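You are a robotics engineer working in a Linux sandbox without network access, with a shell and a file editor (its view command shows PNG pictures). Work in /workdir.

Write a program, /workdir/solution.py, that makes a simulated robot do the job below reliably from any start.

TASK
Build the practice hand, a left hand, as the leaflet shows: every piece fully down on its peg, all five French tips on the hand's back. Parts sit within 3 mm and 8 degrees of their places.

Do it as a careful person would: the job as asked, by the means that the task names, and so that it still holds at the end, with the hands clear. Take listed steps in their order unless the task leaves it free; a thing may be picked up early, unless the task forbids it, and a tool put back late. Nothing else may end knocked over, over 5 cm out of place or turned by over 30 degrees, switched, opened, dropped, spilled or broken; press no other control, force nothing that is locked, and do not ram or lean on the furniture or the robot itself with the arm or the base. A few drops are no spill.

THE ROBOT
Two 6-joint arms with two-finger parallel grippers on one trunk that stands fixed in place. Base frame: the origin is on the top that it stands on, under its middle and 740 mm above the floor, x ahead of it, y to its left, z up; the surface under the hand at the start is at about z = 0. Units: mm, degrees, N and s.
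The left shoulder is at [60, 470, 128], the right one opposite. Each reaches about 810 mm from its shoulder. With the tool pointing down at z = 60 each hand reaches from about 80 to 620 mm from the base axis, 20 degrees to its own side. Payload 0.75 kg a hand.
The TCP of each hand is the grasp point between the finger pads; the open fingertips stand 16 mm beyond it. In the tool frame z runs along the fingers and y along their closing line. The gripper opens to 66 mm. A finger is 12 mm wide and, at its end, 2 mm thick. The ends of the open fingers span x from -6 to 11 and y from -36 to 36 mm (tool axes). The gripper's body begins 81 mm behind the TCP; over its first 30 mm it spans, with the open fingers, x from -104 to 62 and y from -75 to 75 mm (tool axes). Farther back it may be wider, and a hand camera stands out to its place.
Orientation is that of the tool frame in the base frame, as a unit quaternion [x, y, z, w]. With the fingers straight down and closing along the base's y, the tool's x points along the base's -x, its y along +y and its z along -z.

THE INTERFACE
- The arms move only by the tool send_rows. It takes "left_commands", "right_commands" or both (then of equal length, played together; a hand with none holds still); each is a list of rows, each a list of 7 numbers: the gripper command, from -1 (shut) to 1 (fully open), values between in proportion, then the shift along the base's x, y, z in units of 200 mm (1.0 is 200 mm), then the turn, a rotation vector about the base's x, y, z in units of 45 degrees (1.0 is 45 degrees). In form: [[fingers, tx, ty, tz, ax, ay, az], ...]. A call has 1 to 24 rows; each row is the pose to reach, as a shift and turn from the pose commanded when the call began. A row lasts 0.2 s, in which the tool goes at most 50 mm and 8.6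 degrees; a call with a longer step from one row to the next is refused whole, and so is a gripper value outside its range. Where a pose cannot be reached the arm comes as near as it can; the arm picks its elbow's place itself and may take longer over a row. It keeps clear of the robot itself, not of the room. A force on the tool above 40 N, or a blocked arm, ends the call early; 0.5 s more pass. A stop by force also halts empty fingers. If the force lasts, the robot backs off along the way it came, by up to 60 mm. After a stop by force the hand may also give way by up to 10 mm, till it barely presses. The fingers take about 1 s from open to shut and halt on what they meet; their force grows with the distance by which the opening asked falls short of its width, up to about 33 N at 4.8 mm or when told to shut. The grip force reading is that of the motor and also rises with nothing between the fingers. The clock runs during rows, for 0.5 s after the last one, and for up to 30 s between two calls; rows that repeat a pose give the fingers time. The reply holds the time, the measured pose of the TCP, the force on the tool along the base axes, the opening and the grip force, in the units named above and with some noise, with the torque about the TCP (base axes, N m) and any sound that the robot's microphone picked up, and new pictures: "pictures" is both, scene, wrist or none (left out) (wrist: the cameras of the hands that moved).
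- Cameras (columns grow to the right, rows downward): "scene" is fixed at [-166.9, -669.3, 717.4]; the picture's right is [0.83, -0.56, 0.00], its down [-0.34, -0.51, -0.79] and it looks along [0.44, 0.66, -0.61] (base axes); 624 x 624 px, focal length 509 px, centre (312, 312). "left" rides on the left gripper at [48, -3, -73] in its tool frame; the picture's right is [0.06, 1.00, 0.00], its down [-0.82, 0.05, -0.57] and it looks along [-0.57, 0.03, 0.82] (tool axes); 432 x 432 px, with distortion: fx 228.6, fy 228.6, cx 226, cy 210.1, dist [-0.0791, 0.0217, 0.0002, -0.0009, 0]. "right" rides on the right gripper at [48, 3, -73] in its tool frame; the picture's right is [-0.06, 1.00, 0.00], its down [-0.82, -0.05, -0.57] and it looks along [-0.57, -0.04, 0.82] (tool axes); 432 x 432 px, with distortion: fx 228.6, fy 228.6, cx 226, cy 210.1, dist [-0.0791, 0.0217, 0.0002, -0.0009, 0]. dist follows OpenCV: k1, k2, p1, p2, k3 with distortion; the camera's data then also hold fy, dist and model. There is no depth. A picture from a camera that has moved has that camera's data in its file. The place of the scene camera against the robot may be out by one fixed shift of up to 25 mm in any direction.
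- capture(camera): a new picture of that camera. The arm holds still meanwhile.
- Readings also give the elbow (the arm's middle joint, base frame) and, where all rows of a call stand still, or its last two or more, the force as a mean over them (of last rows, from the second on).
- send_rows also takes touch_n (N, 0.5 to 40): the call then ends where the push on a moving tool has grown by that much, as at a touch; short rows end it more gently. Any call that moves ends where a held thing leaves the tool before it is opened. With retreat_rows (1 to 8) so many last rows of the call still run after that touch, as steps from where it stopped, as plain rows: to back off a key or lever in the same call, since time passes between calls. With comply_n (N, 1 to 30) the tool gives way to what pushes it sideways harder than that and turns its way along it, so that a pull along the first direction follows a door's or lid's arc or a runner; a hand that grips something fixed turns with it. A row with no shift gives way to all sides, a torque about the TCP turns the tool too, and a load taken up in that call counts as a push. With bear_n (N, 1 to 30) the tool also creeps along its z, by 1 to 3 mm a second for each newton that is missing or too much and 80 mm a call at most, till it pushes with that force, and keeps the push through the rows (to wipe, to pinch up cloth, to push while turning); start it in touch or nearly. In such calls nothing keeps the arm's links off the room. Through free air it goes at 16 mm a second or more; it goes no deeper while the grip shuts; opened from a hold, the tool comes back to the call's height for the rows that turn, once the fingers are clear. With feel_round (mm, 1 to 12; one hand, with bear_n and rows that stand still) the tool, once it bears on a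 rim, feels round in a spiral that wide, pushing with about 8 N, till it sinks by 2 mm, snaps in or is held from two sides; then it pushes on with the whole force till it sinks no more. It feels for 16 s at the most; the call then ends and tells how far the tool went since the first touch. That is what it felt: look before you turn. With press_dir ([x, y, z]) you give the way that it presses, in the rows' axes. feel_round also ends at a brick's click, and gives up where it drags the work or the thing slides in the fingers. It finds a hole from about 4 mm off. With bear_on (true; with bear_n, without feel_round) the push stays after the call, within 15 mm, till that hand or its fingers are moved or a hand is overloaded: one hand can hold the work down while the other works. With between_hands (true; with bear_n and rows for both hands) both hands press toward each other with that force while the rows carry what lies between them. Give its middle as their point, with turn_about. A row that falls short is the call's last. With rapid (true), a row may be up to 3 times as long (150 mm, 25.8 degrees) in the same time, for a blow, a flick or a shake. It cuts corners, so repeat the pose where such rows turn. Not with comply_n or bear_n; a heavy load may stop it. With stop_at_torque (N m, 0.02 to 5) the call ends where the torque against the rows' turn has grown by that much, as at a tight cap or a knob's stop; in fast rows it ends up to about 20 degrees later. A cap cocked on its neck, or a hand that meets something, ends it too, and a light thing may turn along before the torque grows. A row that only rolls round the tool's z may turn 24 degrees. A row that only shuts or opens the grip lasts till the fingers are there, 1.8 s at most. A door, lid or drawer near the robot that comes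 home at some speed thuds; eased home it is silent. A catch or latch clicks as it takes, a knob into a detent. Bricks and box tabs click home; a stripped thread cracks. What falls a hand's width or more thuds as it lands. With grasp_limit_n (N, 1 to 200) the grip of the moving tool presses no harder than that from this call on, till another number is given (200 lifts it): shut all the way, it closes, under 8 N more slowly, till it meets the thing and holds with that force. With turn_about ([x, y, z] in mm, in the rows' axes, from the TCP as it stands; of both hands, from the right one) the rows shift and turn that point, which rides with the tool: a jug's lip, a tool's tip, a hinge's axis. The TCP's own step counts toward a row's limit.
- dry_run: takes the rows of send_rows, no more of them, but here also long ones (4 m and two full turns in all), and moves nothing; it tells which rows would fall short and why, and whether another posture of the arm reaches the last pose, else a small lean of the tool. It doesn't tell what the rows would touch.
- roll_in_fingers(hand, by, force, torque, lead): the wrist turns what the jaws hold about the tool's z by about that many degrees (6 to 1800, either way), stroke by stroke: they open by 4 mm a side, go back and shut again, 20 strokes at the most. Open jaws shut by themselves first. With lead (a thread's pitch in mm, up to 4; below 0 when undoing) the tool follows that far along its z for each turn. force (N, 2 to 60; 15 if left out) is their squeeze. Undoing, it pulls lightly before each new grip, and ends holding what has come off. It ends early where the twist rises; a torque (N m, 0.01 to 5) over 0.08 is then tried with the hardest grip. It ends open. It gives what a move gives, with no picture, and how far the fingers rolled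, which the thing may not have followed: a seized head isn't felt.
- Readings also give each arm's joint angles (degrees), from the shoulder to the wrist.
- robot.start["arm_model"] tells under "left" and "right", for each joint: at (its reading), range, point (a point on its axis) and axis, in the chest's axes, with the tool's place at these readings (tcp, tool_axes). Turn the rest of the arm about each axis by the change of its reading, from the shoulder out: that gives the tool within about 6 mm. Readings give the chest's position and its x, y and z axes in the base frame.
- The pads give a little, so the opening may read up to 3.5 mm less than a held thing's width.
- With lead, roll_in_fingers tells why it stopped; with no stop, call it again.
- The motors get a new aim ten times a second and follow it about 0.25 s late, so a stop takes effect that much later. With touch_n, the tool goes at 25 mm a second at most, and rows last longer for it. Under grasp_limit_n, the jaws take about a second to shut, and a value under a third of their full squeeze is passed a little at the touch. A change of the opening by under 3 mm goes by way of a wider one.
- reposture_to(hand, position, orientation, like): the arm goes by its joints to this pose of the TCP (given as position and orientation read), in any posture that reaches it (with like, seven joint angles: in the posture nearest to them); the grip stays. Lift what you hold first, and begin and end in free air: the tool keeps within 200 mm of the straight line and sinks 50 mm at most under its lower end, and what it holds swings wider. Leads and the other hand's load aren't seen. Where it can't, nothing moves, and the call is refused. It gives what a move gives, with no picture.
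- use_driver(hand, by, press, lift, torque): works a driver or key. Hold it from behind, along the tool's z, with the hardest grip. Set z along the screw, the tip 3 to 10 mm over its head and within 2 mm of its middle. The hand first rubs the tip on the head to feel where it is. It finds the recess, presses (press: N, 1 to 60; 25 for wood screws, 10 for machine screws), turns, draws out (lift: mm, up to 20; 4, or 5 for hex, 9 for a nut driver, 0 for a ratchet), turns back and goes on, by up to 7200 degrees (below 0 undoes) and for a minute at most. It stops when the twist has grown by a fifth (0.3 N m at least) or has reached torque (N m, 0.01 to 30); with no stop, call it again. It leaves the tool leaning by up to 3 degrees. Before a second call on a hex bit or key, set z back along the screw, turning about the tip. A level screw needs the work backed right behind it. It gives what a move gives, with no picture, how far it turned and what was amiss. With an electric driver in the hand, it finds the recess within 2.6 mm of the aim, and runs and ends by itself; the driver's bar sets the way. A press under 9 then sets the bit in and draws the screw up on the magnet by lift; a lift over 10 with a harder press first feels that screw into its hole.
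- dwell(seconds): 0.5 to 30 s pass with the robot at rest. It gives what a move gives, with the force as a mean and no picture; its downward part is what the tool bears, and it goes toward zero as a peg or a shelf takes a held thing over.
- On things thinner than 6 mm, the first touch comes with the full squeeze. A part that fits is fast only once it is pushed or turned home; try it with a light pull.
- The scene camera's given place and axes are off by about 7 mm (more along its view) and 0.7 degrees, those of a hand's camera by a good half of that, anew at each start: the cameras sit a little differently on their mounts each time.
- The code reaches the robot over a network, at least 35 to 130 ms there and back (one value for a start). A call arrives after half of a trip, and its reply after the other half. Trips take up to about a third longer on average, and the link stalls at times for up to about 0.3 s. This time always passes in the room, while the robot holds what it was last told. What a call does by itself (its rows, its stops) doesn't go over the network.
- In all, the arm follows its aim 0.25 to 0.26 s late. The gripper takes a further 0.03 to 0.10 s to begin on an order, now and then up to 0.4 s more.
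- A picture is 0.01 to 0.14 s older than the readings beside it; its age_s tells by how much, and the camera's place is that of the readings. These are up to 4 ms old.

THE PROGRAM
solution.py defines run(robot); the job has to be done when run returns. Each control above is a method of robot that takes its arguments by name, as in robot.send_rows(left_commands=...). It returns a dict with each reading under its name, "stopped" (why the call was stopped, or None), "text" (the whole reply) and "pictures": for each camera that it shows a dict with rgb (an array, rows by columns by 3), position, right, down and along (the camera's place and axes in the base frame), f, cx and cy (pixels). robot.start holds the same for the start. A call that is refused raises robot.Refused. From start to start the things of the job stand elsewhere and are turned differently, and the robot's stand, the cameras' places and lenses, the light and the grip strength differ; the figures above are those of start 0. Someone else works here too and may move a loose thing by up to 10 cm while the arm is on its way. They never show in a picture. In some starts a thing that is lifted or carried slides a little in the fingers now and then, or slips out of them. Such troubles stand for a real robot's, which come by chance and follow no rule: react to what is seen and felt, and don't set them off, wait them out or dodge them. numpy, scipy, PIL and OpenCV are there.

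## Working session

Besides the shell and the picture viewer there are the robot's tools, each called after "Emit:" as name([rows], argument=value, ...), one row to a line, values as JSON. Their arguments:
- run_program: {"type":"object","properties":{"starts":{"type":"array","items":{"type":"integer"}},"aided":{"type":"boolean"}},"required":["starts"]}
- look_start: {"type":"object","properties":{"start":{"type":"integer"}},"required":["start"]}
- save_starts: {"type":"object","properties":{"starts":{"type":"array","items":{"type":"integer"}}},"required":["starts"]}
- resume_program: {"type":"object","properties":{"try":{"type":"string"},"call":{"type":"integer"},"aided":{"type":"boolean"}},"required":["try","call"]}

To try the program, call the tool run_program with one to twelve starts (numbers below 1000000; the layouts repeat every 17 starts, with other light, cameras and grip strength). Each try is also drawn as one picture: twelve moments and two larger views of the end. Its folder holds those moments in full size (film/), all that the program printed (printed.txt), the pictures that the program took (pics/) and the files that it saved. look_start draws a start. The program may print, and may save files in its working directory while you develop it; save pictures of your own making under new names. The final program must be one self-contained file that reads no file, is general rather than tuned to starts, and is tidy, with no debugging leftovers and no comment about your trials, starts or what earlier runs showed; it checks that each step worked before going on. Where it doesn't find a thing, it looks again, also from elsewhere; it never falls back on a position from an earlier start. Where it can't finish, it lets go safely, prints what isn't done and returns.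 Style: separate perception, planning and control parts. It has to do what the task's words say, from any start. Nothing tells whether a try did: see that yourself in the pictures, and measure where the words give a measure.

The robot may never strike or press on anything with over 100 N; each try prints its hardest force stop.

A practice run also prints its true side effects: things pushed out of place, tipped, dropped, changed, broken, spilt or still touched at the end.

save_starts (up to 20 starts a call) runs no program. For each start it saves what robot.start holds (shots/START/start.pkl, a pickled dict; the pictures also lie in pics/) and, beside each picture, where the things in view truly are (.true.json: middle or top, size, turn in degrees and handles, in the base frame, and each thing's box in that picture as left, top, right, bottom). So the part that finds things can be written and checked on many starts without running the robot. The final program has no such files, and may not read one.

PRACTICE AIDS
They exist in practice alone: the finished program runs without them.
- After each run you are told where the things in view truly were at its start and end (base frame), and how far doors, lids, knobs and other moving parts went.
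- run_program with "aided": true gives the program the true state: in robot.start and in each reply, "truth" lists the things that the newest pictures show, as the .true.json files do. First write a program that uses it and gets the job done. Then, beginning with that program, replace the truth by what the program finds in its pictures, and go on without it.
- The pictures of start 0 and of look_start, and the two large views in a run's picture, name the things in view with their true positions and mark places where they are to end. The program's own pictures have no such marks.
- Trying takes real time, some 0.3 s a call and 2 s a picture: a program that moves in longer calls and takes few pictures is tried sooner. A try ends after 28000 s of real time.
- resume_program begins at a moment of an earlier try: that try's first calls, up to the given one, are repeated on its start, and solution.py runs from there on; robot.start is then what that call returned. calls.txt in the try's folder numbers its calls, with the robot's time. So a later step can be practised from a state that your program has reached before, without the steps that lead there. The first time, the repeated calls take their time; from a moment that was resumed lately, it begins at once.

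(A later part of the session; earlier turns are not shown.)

```bash
cd /workdir; cat src/f_finding.py src/g_space.py
```

```text
# ============================================================================= perception: finding


def floor_places(view, height, stride):
    """Every few pixels: where the ray meets a level plane, and what the colour is like."""
    picture, pose = view.picture, view.pose
    line = np.arange(-1.1, 1.1, stride * picture.pixel)
    xy = np.stack(np.meshgrid(line, line), -1)
    like, rays = likeness(picture.colours(xy)), np.dstack([xy, np.ones(xy.shape[:2])]) @ pose[:3, :3].T
    keep = picture.shows(xy) & (rays[..., 2] < -0.2)
    return pose[:3, 3] + rays[keep] * (height - pose[2, 3]) / rays[keep][:, 2:], like[keep]


def find_board(world, view):
    """Adds the board and the stand where the scene camera shows them."""
    places, like = floor_places(view, BOARD_TOP, 3)
    near = (abs(places[:, 0] - 300) < 450) & (abs(places[:, 1]) < 600)
    places, votes, half = places[near], (like[:, TEAL] - 0.7 * like[:, GREY])[near], np.array(BOARD_SIZE) / 2
    best = (-np.inf, None)
    for yaw in np.arange(-12, 13, 2) * DEG:
        local = carry(turn(2, -yaw), places)
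        xs, ys = np.arange(120, 440, 4.0), np.arange(-180, 200, 4.0)
        sums = (abs(local[:, 0] - xs[:, None]) < half[0]) * votes @ (abs(local[:, 1] - ys[:, None]) < half[1]).T
        i, j = np.unravel_index(sums.argmax(), sums.shape)
        best = max(best, (sums[i, j], turn(2, yaw) @ shift(xs[i], ys[j])), key=lambda entry: entry[0])
    world.board = world.add("board", None, best[1], spread(40, 0, 0, 3))
    world.stand = world.add("stand", world.board, shift(60, 0, BOARD_TOP) @ turn(2, -90 * DEG), spread(8, 0, 0, 4))
    world.fit([view], [world.board], MEDIUM)


class Sight:
    """A view whose place is settled, to be laid flat on the floor. What known things cover counts for nothing."""
    MASK, SPAN = 560, 1.2

    def __init__(self, world, view):
        self.picture, self.pose, self.board = view.picture, view.pose, world.board.pose
        self.open = np.ones((self.MASK, self.MASK), np.uint8)
        if world.leaflet is not None:
            self.cover(self.open, [LEAFLET], inverse(self.pose) @ world.leaflet, 7)
        self.cover(self.open, MAST, inverse(self.pose), 3)
        for key, (solids, pose) in world.arrange(view)[0].items():
            if isinstance(key, tuple):
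                self.cover(self.open, solids, pose, 5)
        self.leave_out([thing for thing in world.things if thing.parent])

    def leave_out(self, things):
        self.free = self.open.copy()
        for thing in things:
            if thing.kind != "board":
                self.cover(self.free, thing.solids, inverse(self.pose) @ thing.pose, 5)

    def cover(self, mask, solids, pose, border):
        for solid in solids:
            points = carry(pose, solid.points)
            front, behind = points[points[:, 2] > 10], points[points[:, 2] <= 10]
            if len(front):
                share = (front[:, None, 2:] - 10) / (front[:, None, 2:] - behind[:, 2:])
                points = np.vstack([front, (front[:, None] + share * (behind - front[:, None])).reshape(-1, 3)])
                ring = cv2.convexHull(np.int32(self.cells(points[:, :2] / points[:, 2:]).round()))
                cv2.fillConvexPoly(mask, ring, 0)
                cv2.polylines(mask, [ring], True, 0, border)

    def cells(self, xy):
        return np.float32((xy / self.SPAN + 1) * self.MASK / 2)

    def colours(self, points):
        """For a two-dimensional array of points: the colours, and whether they are seen."""
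        seen = carry(inverse(self.pose), points)
        xy = seen[..., :2] / np.maximum(seen[..., 2:], 1)
        return self.picture.colours(xy), cv2.remap(self.free, self.cells(xy), None, cv2.INTER_NEAREST) & self.picture.shows(xy)

    def sample(self, points):
        """What the colours at these points are like; all zero where they are not seen."""
        colours, seen = self.colours(points)
        return likeness(colours) * seen[..., None]

    def worth(self, place):
        """How much it tells of what is at a place."""
        patch = place + box((-12, 0, 12), (-12, 0, 12), (4, 28))
        sharpness = 1 / np.linalg.norm(place - self.pose[:3, 3]) / self.picture.pixel
        return np.mean(self.sample(patch[None]).max(2) > 0) ** 4 * min(sharpness, 1.3) ** 2

    def support(self, kind, pose):
        """Of a piece supposed here: the share that has a piece's colours, and the share that is in view."""
        like = self.sample(carry(pose, CORES[kind])[None])[0]
        own, floor = like[:, [SKIN, GOLD, PINK]].sum(), like[:, [TEAL, GREY]].sum()
        return own / (own + floor + 1e-6), (own + floor) / len(like)

    def way(self, place):
        return unit(place - self.pose[:3, 3])


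def find_leaflet(world, sights):
    """The pose of the leaflet's foot, behind the board, from the black shapes that are printed on it."""
    rings = [np.vstack([oval(a * size, b * size + more, 0, y, z, 2, 16)[:, [2, 0, 1]] for y, z, a, b in LEAFLET_BLOTS])
             for size, more in ((0.8, 0), (1.15, 4))]
    poses = [world.board.pose @ shift(x, y) for x in range(163, 212, 8) for y in range(-140, 141, 4)]
    scores = np.zeros(len(poses))
    for sight in sights:
        (dark, seen), (light, also) = (sight.colours(np.array([carry(pose @ SHEET, ring) for pose in poses])) for ring in rings)
        scores += (np.log((light.mean(2) + 20) / (dark.mean(2) + 20)) * seen * also).sum(1)
    return poses[scores.argmax()]


def best_sights(sights, place, count=4):
    """The sights that tell most of a place, from different sides, each with its worth."""
    rest, chosen = [(sight, sight.worth(place)) for sight in sights], []
    while rest and len(chosen) < count:
        rest.sort(key=lambda entry: entry[1] * min([0.6] + [np.linalg.norm(entry[0].way(place) - s.way(place)) for s, _ in chosen]))
        chosen.append(rest.pop())
    return [(sight, worth) for sight, worth in chosen if worth > 0.25 * chosen[0][1]]


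def level_grid(middle, half, step):
    """Points of a level square or rectangle; the first index runs along y."""
    xs, ys = (middle[n] + step * np.arange(-int(half[n] / step), int(half[n] / step) + 1) for n in (0, 1))
    return np.stack([*np.meshgrid(xs, ys), np.full((len(ys), len(xs)), middle[2])], -1)


def patches(world, sights, stuffs, least_area, step=3.0):
    """Points of each patch of the table where most sights show these stuffs, the largest patch first."""
    grid = level_grid((270, 0, 0), (390, 560), step)
    grid[..., 2] = floor_under(sights[0].board, grid) + 6
    pro, contra = np.zeros((2, *grid.shape[:2]))
    for sight in sights:
        like = sight.sample(grid) * (np.linalg.norm(grid - sight.pose[:3, 3], axis=2) * sight.picture.pixel < 2.4)[..., None]
        pro += like[..., stuffs].sum(2) > 0.6
        contra += like[..., TEAL] + like[..., GREY] > 0.8
    found = np.uint8((pro > 0) & (pro >= 1.5 * contra) & world.open_table(grid))
    count, labels = cv2.connectedComponents(cv2.morphologyEx(found, cv2.MORPH_CLOSE, np.ones((3, 3), np.uint8)))
    groups = [grid[(labels == n) & (found > 0)] for n in range(1, count)]
    return sorted((group for group in groups if len(group) * step ** 2 >= least_area), key=len, reverse=True)


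@functools.lru_cache(None)
def resting(kind, roll):
    """A piece's pose on the floor with its middle over the origin: standing, or lying on the side that the roll gives."""
    poses = [np.eye(4)] if roll is None else [turn(1, pitch * DEG) @ turn(2, roll * DEG) for pitch in range(80, 101)]
    heights = [carry(pose, MIDDLES[kind])[2] - carry(pose, CORNERS[kind])[:, 2].min() for pose in poses]
    pose = poses[np.argmin(heights)]
    return shift(*(0, 0, min(heights)) - carry(pose, MIDDLES[kind])) @ pose


class Guess:
    """A piece at a place on the floor. Roll and yaw are in degrees."""

    def __init__(self, kind, roll, yaw, place, score=0.0):
        self.kind, self.roll, self.yaw, self.place, self.score = kind, roll, yaw, place, score

    @property
    def pose(self):
        return shift(*self.place) @ turn(2, self.yaw * DEG) @ resting(self.kind, self.roll)


class Matcher:
    """Slides the shadows of pieces over sights laid flat, to find what explains their colours best."""

    def __init__(self, sights, place, half, step):
        self.grid, self.step, self.layers = level_grid(place, (half, half), step), step, []
        board = floor_under(sights[0][0].board, self.grid) > 0
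        for sight, worth in sights:
            skin, plain, pink, gold, _, teal, _, _ = np.moveaxis(sight.sample(self.grid), -1, 0)
            floor = teal + plain * ~board
            gains = (skin + 0.5 * pink + 0.3 * gold - floor, plain * board - teal, pink + 0.6 * skin - floor, gold + 0.2 * skin - floor)
            self.layers.append((sight.pose[:3, 3], np.float32(gains) * np.float32(worth * abs(sight.way(place)[2]) * step ** 2)))

    def match(self, guess, reach):
        """The guess at its best place within reach."""
        margin, pose, corner = int(reach / self.step), guess.pose, self.grid[0, 0]
        solids = [(carry(pose, solid.points), carry(pose, solid.middle), solid.stuff) for solid in SHAPES[guess.kind]]
        scores = np.zeros((2 * margin + 1, 2 * margin + 1), np.float32)
        for eye, gains in self.layers:
            solids.sort(key=lambda solid: -(solid[1] - eye) @ (solid[1] - eye))
            shadows = [((eye + (points - eye) * (eye[2] - corner[2]) / (eye[2] - points[:, 2:]) - corner)[:, :2] / self.step)
                       for points, _, _ in solids]
            low = np.clip(np.vstack(shadows).min(0).astype(int) - 1, margin, len(self.grid) - margin - 2)
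            high = np.clip(np.vstack(shadows).max(0).astype(int) + 2, low + 1, len(self.grid) - margin)
            drawn = np.zeros((high - low)[::-1] * 3, np.uint8)
            for shadow, (_, _, stuff) in zip(shadows, solids):
                cv2.fillConvexPoly(drawn, cv2.convexHull(np.int32((shadow - low) * 3 + 1.5)), stuff + 1)
            for stuff in {solid[2] for solid in solids}:
                share = cv2.resize(np.float32(drawn == stuff + 1), tuple(high - low), interpolation=cv2.INTER_AREA)
                window = gains[stuff, low[1] - margin:high[1] + margin, low[0] - margin:high[0] + margin]
                scores += cv2.matchTemplate(window, share, cv2.TM_CCORR)
        _, score, _, at = cv2.minMaxLoc(scores)
        return Guess(guess.kind, guess.roll, guess.yaw, guess.place + np.r_[np.subtract(at, margin), 0] * self.step, score)


def best_of(guesses):
    return max(guesses, key=lambda guess: guess.score)


def rough_guesses(sights, place, kinds, reach, step):
    """For each kind: the best guess that it stands, and the best that it lies either way round."""
    matcher, found = Matcher(sights, place, reach + 50 * step, step), []
    for kind in kinds:
        yaws = range(0, 180 if kind in EITHER_WAY else 360, 20 if step > 2 else 45)
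        found.append(best_of(matcher.match(Guess(kind, None, yaw, place), reach) for yaw in yaws))
        for roll in {"cuff": (), "palm": (90, 270)}.get(kind, (90,)):
            lying = best_of(matcher.match(Guess(kind, roll, yaw, place), reach) for yaw in range(0, 360, 20))
            found += [lying, matcher.match(Guess(kind, roll, lying.yaw + 180, place), reach)]
    return found


def refined(sights, guess):
    big = HULLS[guess.kind].radius > 30
    step, circle = 1.2 if big else 0.7, 180 if guess.kind in EITHER_WAY else 360
    guess.place[2] = floor_under(sights[0][0].board, guess.place, 2)
    matcher = Matcher(sights, guess.place, 110 * step, step)
    guess = matcher.match(guess, 9)
    if not big and guess.roll is None:
        guess = best_of(matcher.match(Guess(guess.kind, None, yaw, guess.place), 3) for yaw in range(0, circle, 20))
    guess = best_of(matcher.match(Guess(guess.kind, guess.roll, guess.yaw + more, guess.place), 3) for more in range(-12, 13, 4))
    if not big and guess.roll is not None:
        guess = best_of(matcher.match(Guess(guess.kind, roll, guess.yaw, guess.place), 3) for roll in range(0, circle, 30))
    return guess


def recognise(sights, place):
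    """Guesses of what is at a place, the best first; sights come with their worth."""
    place = np.r_[place[:2], floor_under(sights[0][0].board, place)]
    big = [kind for kind in NEEDED if HULLS[kind].radius > 30]
    guesses = rough_guesses(sights, place, [kind for kind in NEEDED if kind not in big], 24, 1.5)
    guesses += rough_guesses(sights, place, big, 45, 3)
    guesses.sort(key=lambda guess: -guess.score)
    close = [guess for guess in guesses[:7] if guess.score > 0.72 * guesses[0].score]
    return sorted((refined(sights, guess) for guess in close), key=lambda guess: -guess.score)


def agreement(views, thing):
    """How well a thing's outline lay on edges at the last fit; 0 if it was not in view."""
    seen = [view.edges[thing] for view in views if thing in view.edges]
    return np.average([edges.agreement() for edges in seen], weights=[len(edges.points) for edges in seen]) if seen else 0.0


def add_guess(world, guess):
    """Adds a piece that rests on the floor, or on the board's edge."""
    piece = world.add(guess.kind, None, guess.pose, np.zeros(6))
    edge = abs((abs(carry(inverse(world.board.pose), guess.place)[:2]) - np.array(BOARD_SIZE) / 2).max())
    askew = edge < HULLS[guess.kind].radius
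    level = shift(*MIDDLES[guess.kind]) @ make_pose(guess.pose[:3, :3].T, 0)
    piece.loosen(spread(3, 2 if askew else 0.4, 5 if askew else 0.5, 12), level)
    if guess.roll is not None:
        piece.loosen(spread(0, 0, 2, 5 if guess.kind == "palm" else 20))
    return piece


def confirm(world, views, guesses):
    """Adds the guess whose colours and outline together match the views best."""
    belief, scores = world.belief, []
    before = belief.mean.copy(), belief.cov.copy()
    for guess in guesses:
        piece = add_guess(world, guess)
        world.fit(views, [piece], MEDIUM)
        scores.append(guess.score * agreement(views, piece))
        log(f"    {guess.kind} {guess.roll} {guess.yaw} {guess.score:.0f} {agreement(views, piece):.2f}", level=2)  #dbg
        world.remove(piece)
        belief.mean[:], belief.cov[:] = before
    piece = add_guess(world, guesses[np.argmax(scores)])
    world.fit(views, [piece], MEDIUM)
    return piece


def drop_missing(world, sights):
    """Forgets the loose pieces whose places the sights show to be empty."""
    for piece in world.loose():
        shares = [share for sight in sights for share, seen in [sight.support(piece.kind, piece.pose)]
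                  if seen > 0.7 and sight.worth(piece.middle * (1, 1, 0)) > 0.3]
        if shares and max(shares) < 0.4:
            log(f"  gone: {piece.kind} {piece.middle.round()} {np.round(shares, 2)}")  #dbg
            world.remove(piece)


def add_new(world, sights, views=None, around=None, reach=0.0):
    """Adds the pieces that the sights show and that are not yet known. Close views also judge their outlines."""
    added = []
    for sight in sights:
        sight.leave_out(world.things)
    for patch in patches(world, sights, [SKIN, GOLD], 60) * 2:
        left = patch[sum(sight.sample(patch[None])[0][:, [SKIN, GOLD]].sum(1) for sight in sights) > 0.6]
        if len(left) < max(6, 0.3 * len(patch)) or reach and np.linalg.norm((left.mean(0) - around)[:2]) > reach:
            continue
        chosen = best_sights(sights, left.mean(0))
        guesses = recognise(chosen, left.mean(0)) if chosen and chosen[0][1] > 0.2 and len(world.things) < 30 else []
        if guesses and world.open_table(guesses[0].place) and np.median(
                [share * min(1, 2 * seen) for sight, _ in chosen for share, seen in [sight.support(guesses[0].kind, guesses[0].pose)]]) > 0.55:
            added.append(confirm(world, views, guesses[:5]) if views else add_guess(world, guesses[0]))
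            for sight in sights:
                sight.leave_out(world.things)
    return added


def cloth_balls(world, sights):
    """Balls that cover any cloth on the table."""
    balls = [np.zeros((0, 4))]
    for patch in patches(world, sights, [PINK], 2500):
        points = thinned(patch, 14) * (1, 1, 0)
        inside = -Solid(np.vstack([points - (0, 0, 500), points + (0, 0, 500)])).distance(points)
        balls.append(np.c_[points, np.minimum(14 + inside, 75)])
    return np.vstack(balls)


# ================================================================================= planning: space

JOINT_RANGE = np.array([(-170, 170), (-100, 66), (20, 173), (-170, 170), (14, 122), (-170, 170)]) * DEG
WALLS = np.array([375.0, 595.0])
GRIPPER_BODY = [Solid(box((-42, 62), (-77, 77), (-125, -80))),
                Solid(np.vstack([box((-106, 0), (-28, 28), (-135, -88)), box((-60, 0), (-28, 28), (-80,))])),
                Solid(box((-45, 45), (-42, 42), (-235, -110)))]


def facing(yaw, tilt):
    """Fingers down, then swung by the tilt toward the yaw's direction; the camera is on the low side."""
    return turn(2, yaw) @ turn(1, np.pi - tilt)


def in_range(joints):
    return np.all((JOINT_RANGE[:, 0] < joints) & (joints < JOINT_RANGE[:, 1]), -1)


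def rod(start, end, radius):
    """Balls (x, y, z, radius) along a line."""
    count = int(np.linalg.norm(np.subtract(end, start)) / (0.5 * radius)) + 2
    return np.c_[np.linspace(start, end, count), np.full(count, radius)]


class Shell:
    """Convex solids at poses, joined for quick distances."""

    def __init__(self, placed):
        planes = [solid.planes @ inverse(pose) for solid, pose in placed]
        self.planes, self.starts = np.float32(np.vstack(planes)), np.cumsum([0] + [len(group) for group in planes[:-1]])
        self.points = np.vstack([carry(pose, solid.points) for solid, pose in placed])
        self.middle = (self.points.min(0) + self.points.max(0)) / 2
        self.radius = np.linalg.norm(self.points - self.middle, axis=1).max()

    def distance(self, pose, balls, cap=60.0):
        local = (balls[:, :3] - pose[:3, 3]) @ pose[:3, :3]
        near = np.linalg.norm(local - self.middle, axis=1) - balls[:, 3] < self.radius + cap
        if not near.any():
            return cap
        heights = self.planes[:, :3] @ np.float32(local[near].T) + self.planes[:, 3:]
        return min(float((np.maximum.reduceat(heights, self.starts).min(0) - balls[near, 3]).min()), cap)


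BODY_SHELL = Shell([(solid, np.eye(4)) for solid in GRIPPER_BODY])
BODY_CLOUD = skin_points(GRIPPER_BODY, 25)


@functools.lru_cache(64)
def jaw_shell(opening):
    return Shell([(solid, shift(y=side * opening / 2)) for side, solids in JAWS.items() for solid in solids])


def arm_balls(hand, joints):
    frames = joint_frames(hand, joints)
    shoulder, elbow, wrist = (frames[n][:3, 3] for n in (1, 2, 4))
    crook = carry(frames[1], (0, 0, UPPER_ARM[2]))
    return np.vstack([rod(shoulder, crook, 38), rod(crook, elbow, 50), rod(elbow, wrist, 42)])


def fixture_balls(board, leaflet):
    """The mast, the arms' feet, the board's studs and the leaflet, which leans behind the board."""
    ring = oval(1, 1, 0, power=2, count=16)
    balls = [np.c_[ring * 30 + (0, 0, z), np.full(16, 14)] for z in (8, 24, 40)]
    balls += [rod((0, 0, 50), (-5, 0, 100), 36), rod((-5, 0, 100), (-170, 0, 470), 28)]
    for hand in HANDS:
        foot = SHOULDER[hand] * (1, 1, 0)
        balls += [np.c_[ring * 100 + foot, np.full(16, 20)], rod(foot + (0, 0, 20), foot + (0, 0, 110), 80),
                  rod(foot + (-60, 0, 20), foot + (-170, 0, 20), 65)]
    sheet = carry(leaflet @ SHEET, box((7,), np.linspace(-210, 210, 29), np.linspace(0, 298, 21)))
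    studs = np.array(STUDS)
    return np.vstack(balls + [np.c_[sheet, np.full(len(sheet), 12)], np.c_[carry(board, studs[:, :3]), studs[:, 3]]])


class Space:
    """The room as one arm meets it at present."""
    BODY_MARGIN, ARM_MARGIN = 5.0, 8.0

    def __init__(self, world, hand, without=(), parked=False):
        """Parked: the other arm will have gone out of the way."""
        self.hand, self.tool, self.board = hand, world.tools[hand], world.board.pose
        leaflets = [self.board @ shift(175, y) for y in (-90, 90)] if world.leaflet is None else [world.leaflet]
        balls = [fixture_balls(self.board, leaflet) for leaflet in leaflets] + [world.clutter]
        for thing in world.things:
            if thing.kind != "board" and thing not in without and thing.parent is not self.tool:
                cloud = CLOUDS[thing.kind]
                balls.append(np.c_[carry(thing.pose, cloud), np.full(len(cloud), 0.5)])
        for other in world.tools.values():
            if other is not self.tool and not parked:
                grip = carry(other.pose, np.vstack([BODY_CLOUD, jaw_shell(round(other.stance.opening)).points]))
                balls += [np.c_[grip, np.full(len(grip), 25)], arm_balls(other.hand, other.stance.joints) + (0, 0, 0, 15)]
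        self.balls = np.vstack(balls)
        far = np.linalg.norm(self.balls[:, :2] - SHOULDER[hand][:2], axis=1) > 260
        self.tall = thinned(self.balls[far & (self.balls[:, 2] > 50)], 18)

    def floor(self, points):
        return floor_under(self.board, points, 4)

    def walls(self, points):
        return (WALLS - carry(inverse(self.board), points)[:, :2]).min(1)

    def shell_room(self, shell, pose):
        points = carry(pose, shell.points)
        return min(shell.distance(pose, self.balls), (points[:, 2] - self.floor(points)).min(), self.walls(points).min())

    def room(self, joints, opening, load=None):
        """How far the arm, its gripper and the shell that it holds stay from everything."""
        if not in_range(joints):
            return -100.0
        pose, arm = self.tool.pose_at(joints), arm_balls(self.hand, joints)
        gaps = [self.shell_room(jaw_shell(round(opening)), pose), self.shell_room(BODY_SHELL, pose) - self.BODY_MARGIN,
                (cdist(arm[:, :3], self.tall[:, :3]) - arm[:, 3:] - self.tall[:, 3]).min() - self.ARM_MARGIN,
                (self.walls(arm[:, :3]) - arm[:, 3]).min()]
        return min(gaps + ([self.shell_room(load, pose)] if load else []))

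    def sweep(self, start, end, step=14.0):
        """Joint angles along the straight line in joint space."""
        count = int(np.ceil(abs(end - start) @ (500, 450, 400, 170, 200, 110) / step * 0.6)) + 1
        return np.linspace(start, end, count + 1)[1:]

    def paced(self, start, path, opening, load):
        """Cuts a path into steps, which are the shorter the tighter the way is."""
        steps = []
        for a, b in zip([start] + path, path):
            fine = np.vstack([a, self.sweep(a, b, 7)])
            rooms = np.array([self.room(joints, opening, load) for joints in fine])
            tips = np.array([self.tool.pose_at(joints)[:3, 3] for joints in fine])
            lengths = np.maximum(np.linalg.norm(np.diff(tips, axis=0), axis=1), 110 * abs(np.diff(fine, axis=0)).max(1))
            rows = np.r_[0, np.cumsum(lengths / np.clip(1.2 * np.minimum(rooms[1:], rooms[:-1]), 7, 34) + 1e-9)]
            shares = np.interp(np.linspace(0, rows[-1], int(rows[-1]) + 2)[1:], rows, np.linspace(0, 1, len(fine)))
            steps += [a + share * (b - a) for share in shares] + [b] * int(rooms[-1] < 30)
        return steps

    def route(self, start, end, opening, load, margin, widening):
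        """A free path as a list of joint angles, or None. Near its ends it may be as tight as they are."""
        ends = [(self.tool.pose_at(joints), self.room(joints, opening, load)) for joints in (start, end)]

        @functools.lru_cache(None)
        def free(a, b):
            path = self.sweep(np.array(a), np.array(b))
            for joints in itertools.chain(path[4::8], path):
                pose = self.tool.pose_at(joints)
                need = min([margin] + [room - 1.5 + widening * np.linalg.norm(pose[:3, 3] - at[:3, 3]) for at, room in ends])
                if self.room(joints, opening, load) < need:
                    return False
            return True

        def raised(pose, rise):
            return self.tool.readings_for(shift(z=rise) @ pose)

        def backed(pose, rise):
            return self.tool.readings_for(shift(z=rise) @ pose @ shift(z=-40))

        def options():
            yield []
            for rise in (40, 90, 160):
                yield [raised(self.tool.pose_at((start + end) / 2), rise)]
            lifts = [(lift, rise) for rise in (30, 70, 130) for lift in (raised, backed)]
            outs, ins = ([lift(pose, rise) for lift, rise in lifts] for pose, _ in ends)
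            yield from ([via] for via in outs + ins)
            yield from ([a, b] for a, b in itertools.product(outs, ins))
            dice = np.random.default_rng(0)
            for _ in range(150):
                via = (start + end) / 2 + dice.normal(size=6) * np.array([20, 15, 15, 15, 15, 40]) * DEG - np.array([0, 15, 0, 0, 0, 0]) * DEG
                yield [outs[dice.integers(6)], via, ins[dice.integers(6)]]

        for vias in options():
            if all(map(in_range, vias)):
                stops = [tuple(joints) for joints in (start, *vias, end)]
                if all(free(a, b) for a, b in zip(stops, stops[1:])):
                    return [np.array(stop) for stop in stops[1:]]
        return None
```

```bash
cd /workdir; cat src/h_looks.py src/i_grasps.py src/k_control.py
```

```text
def strain(joints):
    """A cost that prefers easy postures."""
    _, _, elbow, roll, wrist, spin = np.moveaxis(joints, -1, 0)
    near_limits = np.maximum(0, [35 * DEG - wrist, wrist - 112 * DEG, 45 * DEG - elbow, elbow - 162 * DEG, abs(spin) - 155 * DEG])
    return abs(roll) + 0.2 * abs(spin) + 3 * near_limits.sum(0)


def viewpoints(world, space, target, distance, wish, lowest=0.0, room=15.0):
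    """Postures in which the hand's camera sees a point clear of the jaws, the best first.

    wish gives a cost for the direction of view.
    """
    camera, sight, found = world.cameras[space.hand].local[:3, 3], unit((-0.14, 0, 1)), []
    for yaw, tilt in itertools.product(np.arange(0, 360, 20) * DEG, np.array([-20, -8, 5, 18, 30, 42, 54, 66]) * DEG):
        pose = facing(yaw, tilt)
        way = pose[:3, :3] @ sight
        pose[:3, 3] = target - distance * way - pose[:3, :3] @ camera
        joints = space.tool.readings_for(pose)
        if in_range(joints) and pose[2, 3] > lowest:
            effort = 0.25 * np.linalg.norm(joints - space.tool.stance.joints)
            found.append((wish(way) + 0.4 * strain(joints) + effort, joints))
    return (joints for _, joints in sorted(found, key=lambda entry: entry[0]) if space.room(joints, OPEN) > room)


def toward(azimuth, lean):
    """A wish for a direction of view."""
    best = np.array([np.cos(azimuth) * np.sin(lean), np.sin(azimuth) * np.sin(lean), -np.cos(lean)])
    return lambda way: 4 * np.linalg.norm(way - best)


def unhidden(world, target, without, lean, known, hand=None):
    """A wish for a free view of a point at about this lean, far from known directions and past a hand's gripper."""
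    placed = [(HULLS[thing.kind], thing.pose) for thing in world.things if thing.kind != "board" and thing not in without]
    placed += [(solid, np.eye(4)) for solid in MAST] + [(LEAFLET, world.leaflet)]
    if hand:
        tool = world.tools[hand]
        placed += [(solid, tool.pose) for solid in GRIPPER_BODY]
        placed += [(solid, tool.pose @ shift(y=side * tool.stance.opening / 2)) for side in JAWS for solid in JAWS[side]]
    shell, depths = Shell(placed), np.arange(12, 160, 6.0)[:, None]

    def wish(way):
        gap = shell.distance(np.eye(4), np.c_[target - depths * way, 0 * depths], 12)
        apart = min([1.0] + [np.linalg.norm(np.cross(way, other)) for other in known])
        return 2.5 * abs(np.arccos(-way[2]) - lean) + 0.25 * (12 - gap) + 5 * (1 - apart)
    return wish


# ================================================================================ planning: grasps

PAD = np.array([3.6, 0, 16.8])
BACK = 38.0
GRIP_HEIGHT = {"wrist piece": 24, "cuff": 6, "palm": 48, "thumb joint": 14, "long joint": 18, "short joint": 11.5,
               "fingertip": 11, "thumb tip": 12.5}


class Grasp:
    """A pose of the tool in a piece's frame, with the jaws' edges centred on the piece at some place of it."""

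    def __init__(self, kind, place, spin, tilt, cost, span=45):
        pose = place @ facing(spin, tilt) @ shift(*-PAD) @ shift(z=2.5 * (abs(tilt) > 70 * DEG))
        faces = []
        for side in (-1, 1):
            eyes = carry(pose, [PAD + (x, side * span, z) for x in (-4, 0, 4) for z in (0, -2.5)])
            way = -side * pose[None, :3, 1]
            faces.append(side * (span - min(solid.entry(eye, way)[0] for eye in eyes for solid in SHAPES[kind])))
        self.pose, self.width, self.cost = pose @ shift(y=np.mean(faces)), faces[1] - faces[0], cost
        cloud = np.c_[CLOUDS[kind], np.zeros(len(CLOUDS[kind]))]
        widths = {min(OPEN, round(self.width + extra)) for extra in (22, 14, 8) if self.width < OPEN - 7}
        self.openings = [width for width in sorted(widths, reverse=True)
                         if min(jaw_shell(width).distance(self.pose, cloud), BODY_SHELL.distance(self.pose, cloud) - 3) > 1.5]
        self.load = Shell([(HULLS[kind], inverse(self.pose))])


def tilt_cost(tilt):
    return 0.4 * ((tilt - 12 * DEG) / (30 * DEG)) ** 2


@functools.lru_cache(None)
def standing_grasps(kind):
    spins = (0, 180) if kind in ("wrist piece", "cuff", "palm") else (0, 15, 30, 60, 90, 120, 150, 165, 180)
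    return [Grasp(kind, shift(z=GRIP_HEIGHT[kind]), spin * DEG, tilt, tilt_cost(tilt) + 1.2 * abs(np.sin(spin * DEG)))
            for spin in {way * spin % 360 for spin in spins for way in (-1, 1)}
            for tilt in np.array([-35, -20, -5, 8, 20, 32, 45]) * DEG]


def lying_grasps(kind, pose):
    """Grasps with level jaws: from the piece's top end, to stand it up, and from above, to carry it elsewhere."""
    places = [(shift(z=GRIP_HEIGHT[kind]), 45)]
    if kind == "palm":
        places = [(seat @ shift(z=6), 9) for seat in KNUCKLES[1:]]
    grasps = []
    for place, span in places:
        up = (pose @ place)[2, :3]
        spin, rise = np.arctan2(-up[1], -up[0]), np.arcsin(up[2])
        for tilt, cost in ((36, 0.3), (44, 0), (52, 0.1), (60, 0.4), (75, 0.3), (90, 0), (105, 0.3)):
            grasps += [Grasp(kind, place, spin, tilt * DEG - rise, cost, span),
                       Grasp(kind, place, spin + np.pi, rise - tilt * DEG, cost, span)]
    return grasps


def grasps_for(kind, pose):
    return [grasp for grasp in (standing_grasps(kind) if stands(pose) else lying_grasps(kind, pose)) if grasp.openings]


class Station:
    """A pose at which a piece is taken up or put down, with the way straight up from it."""

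    def __init__(self, pose, rise=25.0, seat=False):
        self.pose, self.seat = pose, seat
        self.above = pose @ shift(z=rise) if seat else shift(z=rise) @ pose
        self.known = {}

    def strains(self, space, grasps):
        """How hard the arm finds each grasp here; inf where it cannot reach."""
        poses = np.array([grasp.pose for grasp in grasps])
        joints = space.tool.rough_readings(np.array([self.pose @ poses, self.pose @ poses @ shift(z=-BACK), self.above @ poses]))
        good = in_range(joints).all(0) & (np.ptp(joints, axis=0).max(-1) < 60 * DEG)
        return np.where(good, strain(joints).max(0), np.inf)

    def opening(self, space, grasp):
        """The widest opening of the jaws that leaves room here, and how much; or None."""
        if (space.hand, grasp) not in self.known:
            self.known[space.hand, grasp] = None
            at, back, above = (space.tool.readings_for(pose) for pose in (
                self.pose @ grasp.pose, self.pose @ grasp.pose @ shift(z=-BACK), self.above @ grasp.pose))
            rooms = {opening: min(space.room(joints, opening) for joints in (at, (at + back) / 2, back)) for opening in grasp.openings}
            opening = max(rooms, key=lambda width: min(rooms[width], (width - grasp.width) / 2))
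            if rooms[opening] > 1.5 and min(space.room(above, grasp.width, grasp.load), space.room((at + above) / 2, grasp.width)) > 1:
                self.known[space.hand, grasp] = opening, min(rooms[opening], (opening - grasp.width) / 2)
        return self.known[space.hand, grasp]


class Transfer:
    """One arm takes a piece from one station to another."""

    def __init__(self, hand, grasp, start, end, openings, cost):
        self.hand, self.grasp, self.start, self.end, self.openings, self.cost = hand, grasp, start, end, openings, cost


class Planner:
    """Finds the next transfer that brings a loose piece nearer to its seat."""

    def __init__(self, world, piece, seat, rise):
        self.world, self.kind, self.start = world, piece.kind, Station(piece.pose)
        self.spaces = {hand: Space(world, hand, [piece], parked=True) for hand in HANDS}
        turns = (0, np.pi) if piece.kind in EITHER_WAY else (0,)
        self.seats = [Station(seat @ turn(2, angle), rise, seat=True) for angle in turns]
        self.upright = grasps_for(piece.kind, np.eye(4))

    def transfer(self, start, ends, grasps, hands=HANDS):
        """The best transfer from a station to one of some others, or None."""
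        options = []
        for hand in hands:
            first = start.strains(self.spaces[hand], grasps) + [grasp.cost for grasp in grasps]
            for end in ends if np.isfinite(first).any() else ():
                costs = first + end.strains(self.spaces[hand], grasps)
                options += [(costs[n], hand, grasps[n], end) for n in np.flatnonzero(np.isfinite(costs))]
        best = None
        for cost, hand, grasp, end in sorted(options, key=lambda option: option[0]):
            if best and cost > best.cost:
                break
            taking = start.opening(self.spaces[hand], grasp)
            leaving = taking and end.opening(self.spaces[hand], grasp)
            if leaving:
                cost += sum(0.3 * max(0, 6 - room) for _, room in (taking, leaving))
                if not best or cost < best.cost:
                    best = Transfer(hand, grasp, start, end, (taking[0], leaving[0]), cost)
        return best

    def spots(self):
        """Free, flat places: between the arms and in front of each."""
        space, radius = self.spaces["right"], np.abs(CLOUDS[self.kind][:, :2]).max()
        foot = np.abs(CLOUDS[self.kind][CLOUDS[self.kind][:, 2] < 2, :2]).max()
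        grid = box(np.arange(-250, 140, 10), np.arange(-320, 321, 10), (0,))
        edge = abs((abs(grid[:, :2]) - np.array(BOARD_SIZE) / 2).max(1))
        studs = cdist(grid[:, :2], np.array(STUDS)[:, :2]).min(1)
        grid = carry(space.board, grid[(edge > foot + 12) & (studs > foot + 14)])
        balls = thinned(space.balls[(space.balls[:, 2] < 120) & (space.balls[:, 2] + space.balls[:, 3] > 14)], 8)
        room = (cdist(grid[:, :2], balls[:, :2]) - balls[:, 3]).min(1) - radius
        grid[:, 2] = space.floor(grid)
        for ideal in ((210, 0), (260, 190), (260, -190), (170, 80), (170, -80)):
            score = np.linalg.norm(grid[:, :2] - ideal, axis=1) - 2.5 * np.minimum(room, 55) + 1000 * (room < 16)
            yield grid[score.argmin()]

    def stopovers(self, pose):
        """For each free spot, the stations that are this pose turned about the vertical."""
        cloud = CLOUDS[self.kind] @ pose[:3, :3].T
        centred = make_pose(pose[:3, :3], -np.r_[cloud[:, :2].mean(0), cloud[:, 2].min()])
        return [[Station(shift(*spot) @ turn(2, yaw) @ centred) for yaw in np.arange(0, 360, 20) * DEG] for spot in self.spots()]

    def by_way_of(self, start, grasps, spots):
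        """The first of the best two transfers that end on the seat."""
        best = (np.inf, None)
        for stations in spots:
            firsts = [(self.rough(start, station, grasps) + min(self.rough(station, seat, self.upright) for seat in self.seats), station)
                      for station in stations]
            for bound, station in sorted(firsts, key=lambda entry: entry[0])[:6]:
                first = bound < best[0] - 0.3 and self.transfer(start, [station], grasps)
                second = first and self.transfer(station, self.seats, self.upright)
                if second and first.cost + second.cost < best[0]:
                    best = first.cost + second.cost, first
        return best

    def rough(self, start, end, grasps):
        """The cost of a transfer if nothing were in the way."""
        costs = [grasp.cost for grasp in grasps]
        return min((start.strains(space, grasps) + end.strains(space, grasps) + costs).min() for space in self.spaces.values())

    def plan(self):
        grasps = grasps_for(self.kind, self.start.pose)
        direct = grasps and self.transfer(self.start, self.seats, grasps)
        if not grasps or direct and direct.cost < 5:
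            return direct or None
        upright = self.stopovers(np.eye(4))
        cost, first = self.by_way_of(self.start, grasps, upright)
        if direct and direct.cost < cost + 1.5:
            return direct
        if first and cost < 10:
            return first
        level = self.stopovers(np.eye(4) if stands(self.start.pose) else self.start.pose)
        ends = [station for stations in level for station in stations
                if min(self.rough(station, stations_up[n], grasps) for stations_up in upright[:1] for n in range(0, 18, 2)) < 2]
        return self.transfer(self.start, ends, grasps) or first

    def refuge(self, hand, grasp):
        """A transfer that stands the piece, which this hand holds, on a free spot; or None."""
        space = self.spaces[hand]
        options = [(station.strains(space, [grasp])[0], station) for stations in self.stopovers(np.eye(4)) for station in stations]
        for cost, station in sorted(options, key=lambda option: option[0]):
            leaving = np.isfinite(cost) and station.opening(space, grasp)
            if leaving:
                return Transfer(hand, grasp, self.start, station, (leaving[0], leaving[0]), cost)
        return None


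# ========================================================================================= control


class Trouble(Exception):
    """A step did not work out."""


class Arm:
    """Turns paths of joint readings into rows, allowing for the joints' sag and friction."""
    FRICTION = np.array([0.28, 0.53, 0.45, 0.2, 0.17, 0.33]) * DEG
    SAG = np.array([0, 0.135, 0.2, 0.65, 0.45, 0]) * DEG

    def __init__(self, robot, world, hand):
        self.robot, self.world, self.hand, self.tool = robot, world, hand, world.tools[hand]
        self.lead, self.asked, self.reply = np.zeros(6), OPEN, robot.start
        self.aim = self.resting(self.joints)

    @property
    def joints(self):
        return self.tool.stance.joints

    @property
    def opening(self):
        return self.tool.stance.opening

    def resting(self, joints):
        """The aim at which the joints rest without friction."""
        return joints - self.SAG * (self.tool.torques(joints) + Tool.USUAL_TORQUE)

    def split(self, path, pace):
        """Cuts a path into steps that fit into rows."""
        steps, last = [], self.joints
        for joints in path:
            count = 1
            while True:
                pieces = np.linspace(last, joints, count + 1)
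                poses = [tool_pose(self.hand, piece) for piece in pieces]
                gaps = np.array([gap_between(a, b) for a, b in zip(poses, poses[1:])])
                excess = (gaps / (pace, 6.3 * DEG)).max()
                if excess <= 1:
                    break
                count = max(count + 1, int(count * excess))
            steps, last = steps + list(pieces[1:]), joints
        return steps

    def play(self, steps, **options):
        """One call, with a row for each step."""
        last, before, aims = self.joints, self.joints, []
        for joints in steps:
            self.lead, last = np.clip(self.lead + (joints - last) / (0.04 * DEG), -1, 1), joints
            aims.append(self.resting(joints) + self.FRICTION * self.lead)
        reply = self.send(aims, **options)
        excess = self.aim - self.resting(self.joints)
        sliding = (self.joints - before) * self.lead > 0.15 * DEG
        expected = np.where(sliding, self.FRICTION * self.lead, np.clip(excess, -self.FRICTION, self.FRICTION))
        self.aim = self.aim - (excess - expected) * (1.0 if reply["stopped"] or abs(last - before).max() > 3 * DEG else 0.7)
        return reply

    def send(self, aims, **options):
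        """One call, with a row for each aim of the joints."""
        start, rows = tool_pose(self.hand, self.aim), []
        for pose in (tool_pose(self.hand, aim) for aim in aims):
            swing = Rotation.from_matrix(pose[:3, :3] @ start[:3, :3].T).as_rotvec() / (45 * DEG)
            rows.append([2 * self.asked / OPEN - 1, *(pose[:3, 3] - start[:3, 3]) / 200, *swing])
        self.aim = aims[-1]
        self.reply = self.robot.send_rows(**{self.hand + "_commands": np.array(rows, float).tolist()}, **options)
        for hand in HANDS:
            joints, coarse = joints_for(hand, read_pose(self.reply, hand)), read_joints(self.reply, hand)
            self.world.note(hand, joints if np.allclose(joints, coarse, atol=DEG) else coarse, self.reply[hand + "_gripper_width"])
        return self.reply

    def follow(self, path, pace=34.0, **options):
        """Goes along a path and comes to rest. Returns why it was stopped, if it was."""
        steps = self.split(path, pace)
        steps.append(steps[-1])
        while steps:
            turned = np.cumsum([gap_between(tool_pose(self.hand, a), tool_pose(self.hand, b))[1] for a, b in zip([self.joints] + steps, steps)])
            count = min(24, int(np.sum(turned < 150 * DEG)))
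            reply, steps = self.play(steps[:count], **options), steps[count:]
            if reply["stopped"]:
                return reply["stopped"]
        return None

    def glide(self, pose, pace=15.0, **options):
        """Moves the tool along a straight line."""
        start = self.tool.pose
        far, angle = gap_between(start, pose)
        count = int(max(far / pace, angle / (5 * DEG))) + 1
        path = [self.tool.readings_for(blend(start, pose, n / count), nearby=True) for n in range(1, count + 1)]
        if np.isnan(path).any():
            raise Trouble("a pose is out of reach")
        return self.follow(path, **options)

    def fingers(self, opening, **options):
        self.asked = float(np.clip(opening, 0, OPEN))
        return self.send([self.aim] * 2, **options)

    def look(self):
        """A view from the hand's camera, taken together with the readings."""
        return self.world.view(self.hand, self.send([self.aim], pictures="wrist")["pictures"][self.hand])


class Approach:
    """Brings a frame that rides with the tool down the z axis of a goal.

    The joints stick and slip, so the last part of the way is made by three of them alone, in small steps.
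    rider gives the frame in the tool's axes and goal gives a pose in the room, both as now believed.
    """
    TRIOS = ([0, 2, 4], [0, 1, 2], [0, 1, 4], [2, 3, 4])
    PLAY = np.array([0.45, 0.85, 0.48, 0.32, 0.27, 0.53]) * DEG

    def __init__(self, arm, rider, goal):
        self.arm, self.tool, self.rider, self.goal = arm, arm.tool, rider, goal
        levers = self.levers(self.end())
        self.trio = min(self.TRIOS, key=lambda trio: np.linalg.norm(np.linalg.pinv(levers[:, trio])) * (1 + (trio != self.TRIOS[0])))

    def end(self):
        joints = self.tool.readings_for(self.goal() @ inverse(self.rider()), nearby=True)
        if np.isnan(joints).any():
            raise Trouble("a pose is out of reach")
        return joints

    def offset(self):
        """The rider's twist from the goal, in the goal's axes."""
        return twist_of(inverse(self.goal()) @ self.tool.pose @ self.rider())

    def levers(self, joints):
        """How each joint shifts the rider, in the goal's axes."""
        frames = joint_frames(self.arm.hand, self.tool.bent(joints))
        twists = joint_twists(self.arm.hand, frames)
        return self.goal()[:3, :3].T @ (twists[:3] + np.cross(twists[3:].T, (frames[-1] @ self.rider())[:3, 3]).T)

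    def stepped(self, joints, step):
        def place(angles):
            return (inverse(self.goal()) @ self.tool.pose_at(angles) @ self.rider())[:3, 3]
        wanted, joints = place(joints) + step, joints.copy()
        for _ in range(3):
            joints[self.trio] += np.linalg.solve(self.levers(joints)[:, self.trio], wanted - place(joints))
        return joints

    def entry(self, height):
        """The joint angles from which the three joints lead down to the goal."""
        return self.stepped(self.end(), (0, 0, height))

    def askew(self):
        """The angle by which the rider would miss the goal, coming from here."""
        arrival = self.tool.pose_at(self.stepped(self.arm.joints, -self.offset()[:3]))
        return gap_between(arrival, self.tool.pose_at(self.end()))[1]

    def inch(self, step, force):
        """Shifts the rider by a step. Says whether it met something."""
        arm, before, aim = self.arm, self.arm.joints, self.arm.aim
        count = int(np.linalg.norm(step) / 4) + 1
        changes = np.array([self.stepped(before, np.multiply(step, n / count)) - before for n in range(1, count + 1)])
        if abs(np.diff(changes, axis=0, prepend=0)).max() > 4 * DEG or not 10 * DEG < (before + changes[-1])[4] < 125 * DEG:
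            raise Trouble("the arm is too cramped for fine work")
        back = changes[-1] * arm.lead < 0
        slight = back & (abs(changes[-1]) * np.linalg.norm(self.levers(before) * [[1], [1], [0.2]], axis=0) < 0.3)
        lead0 = arm.lead.copy()  #dbg
        arm.lead = np.where(back & ~slight, np.sign(changes[-1]), arm.lead)
        jump = self.PLAY * arm.lead * (back & ~slight)
        stopped = arm.send(list(aim + jump + changes * ~slight), touch_n=force)["stopped"]
        if stopped:
            arm.aim = aim + jump + arm.joints - before
        log("INCH", arm.hand, int(bool(stopped)), *np.r_[before / DEG, lead0, changes[-1] * ~slight / DEG, jump / DEG, (arm.joints - before) / DEG].round(3), level=3)  #dbg
        return bool(stopped)

    def close_in(self, height, tolerance, slack=1.5):
        """Comes down to a height, centred within the tolerance. Says whether it got there."""
        touches = 0
        for _ in range(14):
            x, y, z = self.offset()[:3] - (0, 0, height)
            log(f"      {x:.2f} {y:.2f} {z:.1f}", level=2)  #dbg
            if np.hypot(x, y) < tolerance and -1.2 < z < slack:
                return True
            touches += self.inch((-0.7 * x, -0.7 * y, -0.6 * z if np.hypot(x, y) < 2 * tolerance else -0.4 * z), 7)
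            if touches > 1:
                break
        return False

    def press(self, force):
        """Goes on to a little beyond the goal, till it meets something."""
        return self.inch((0, 0, -self.offset()[2] - 2.5), force)
```

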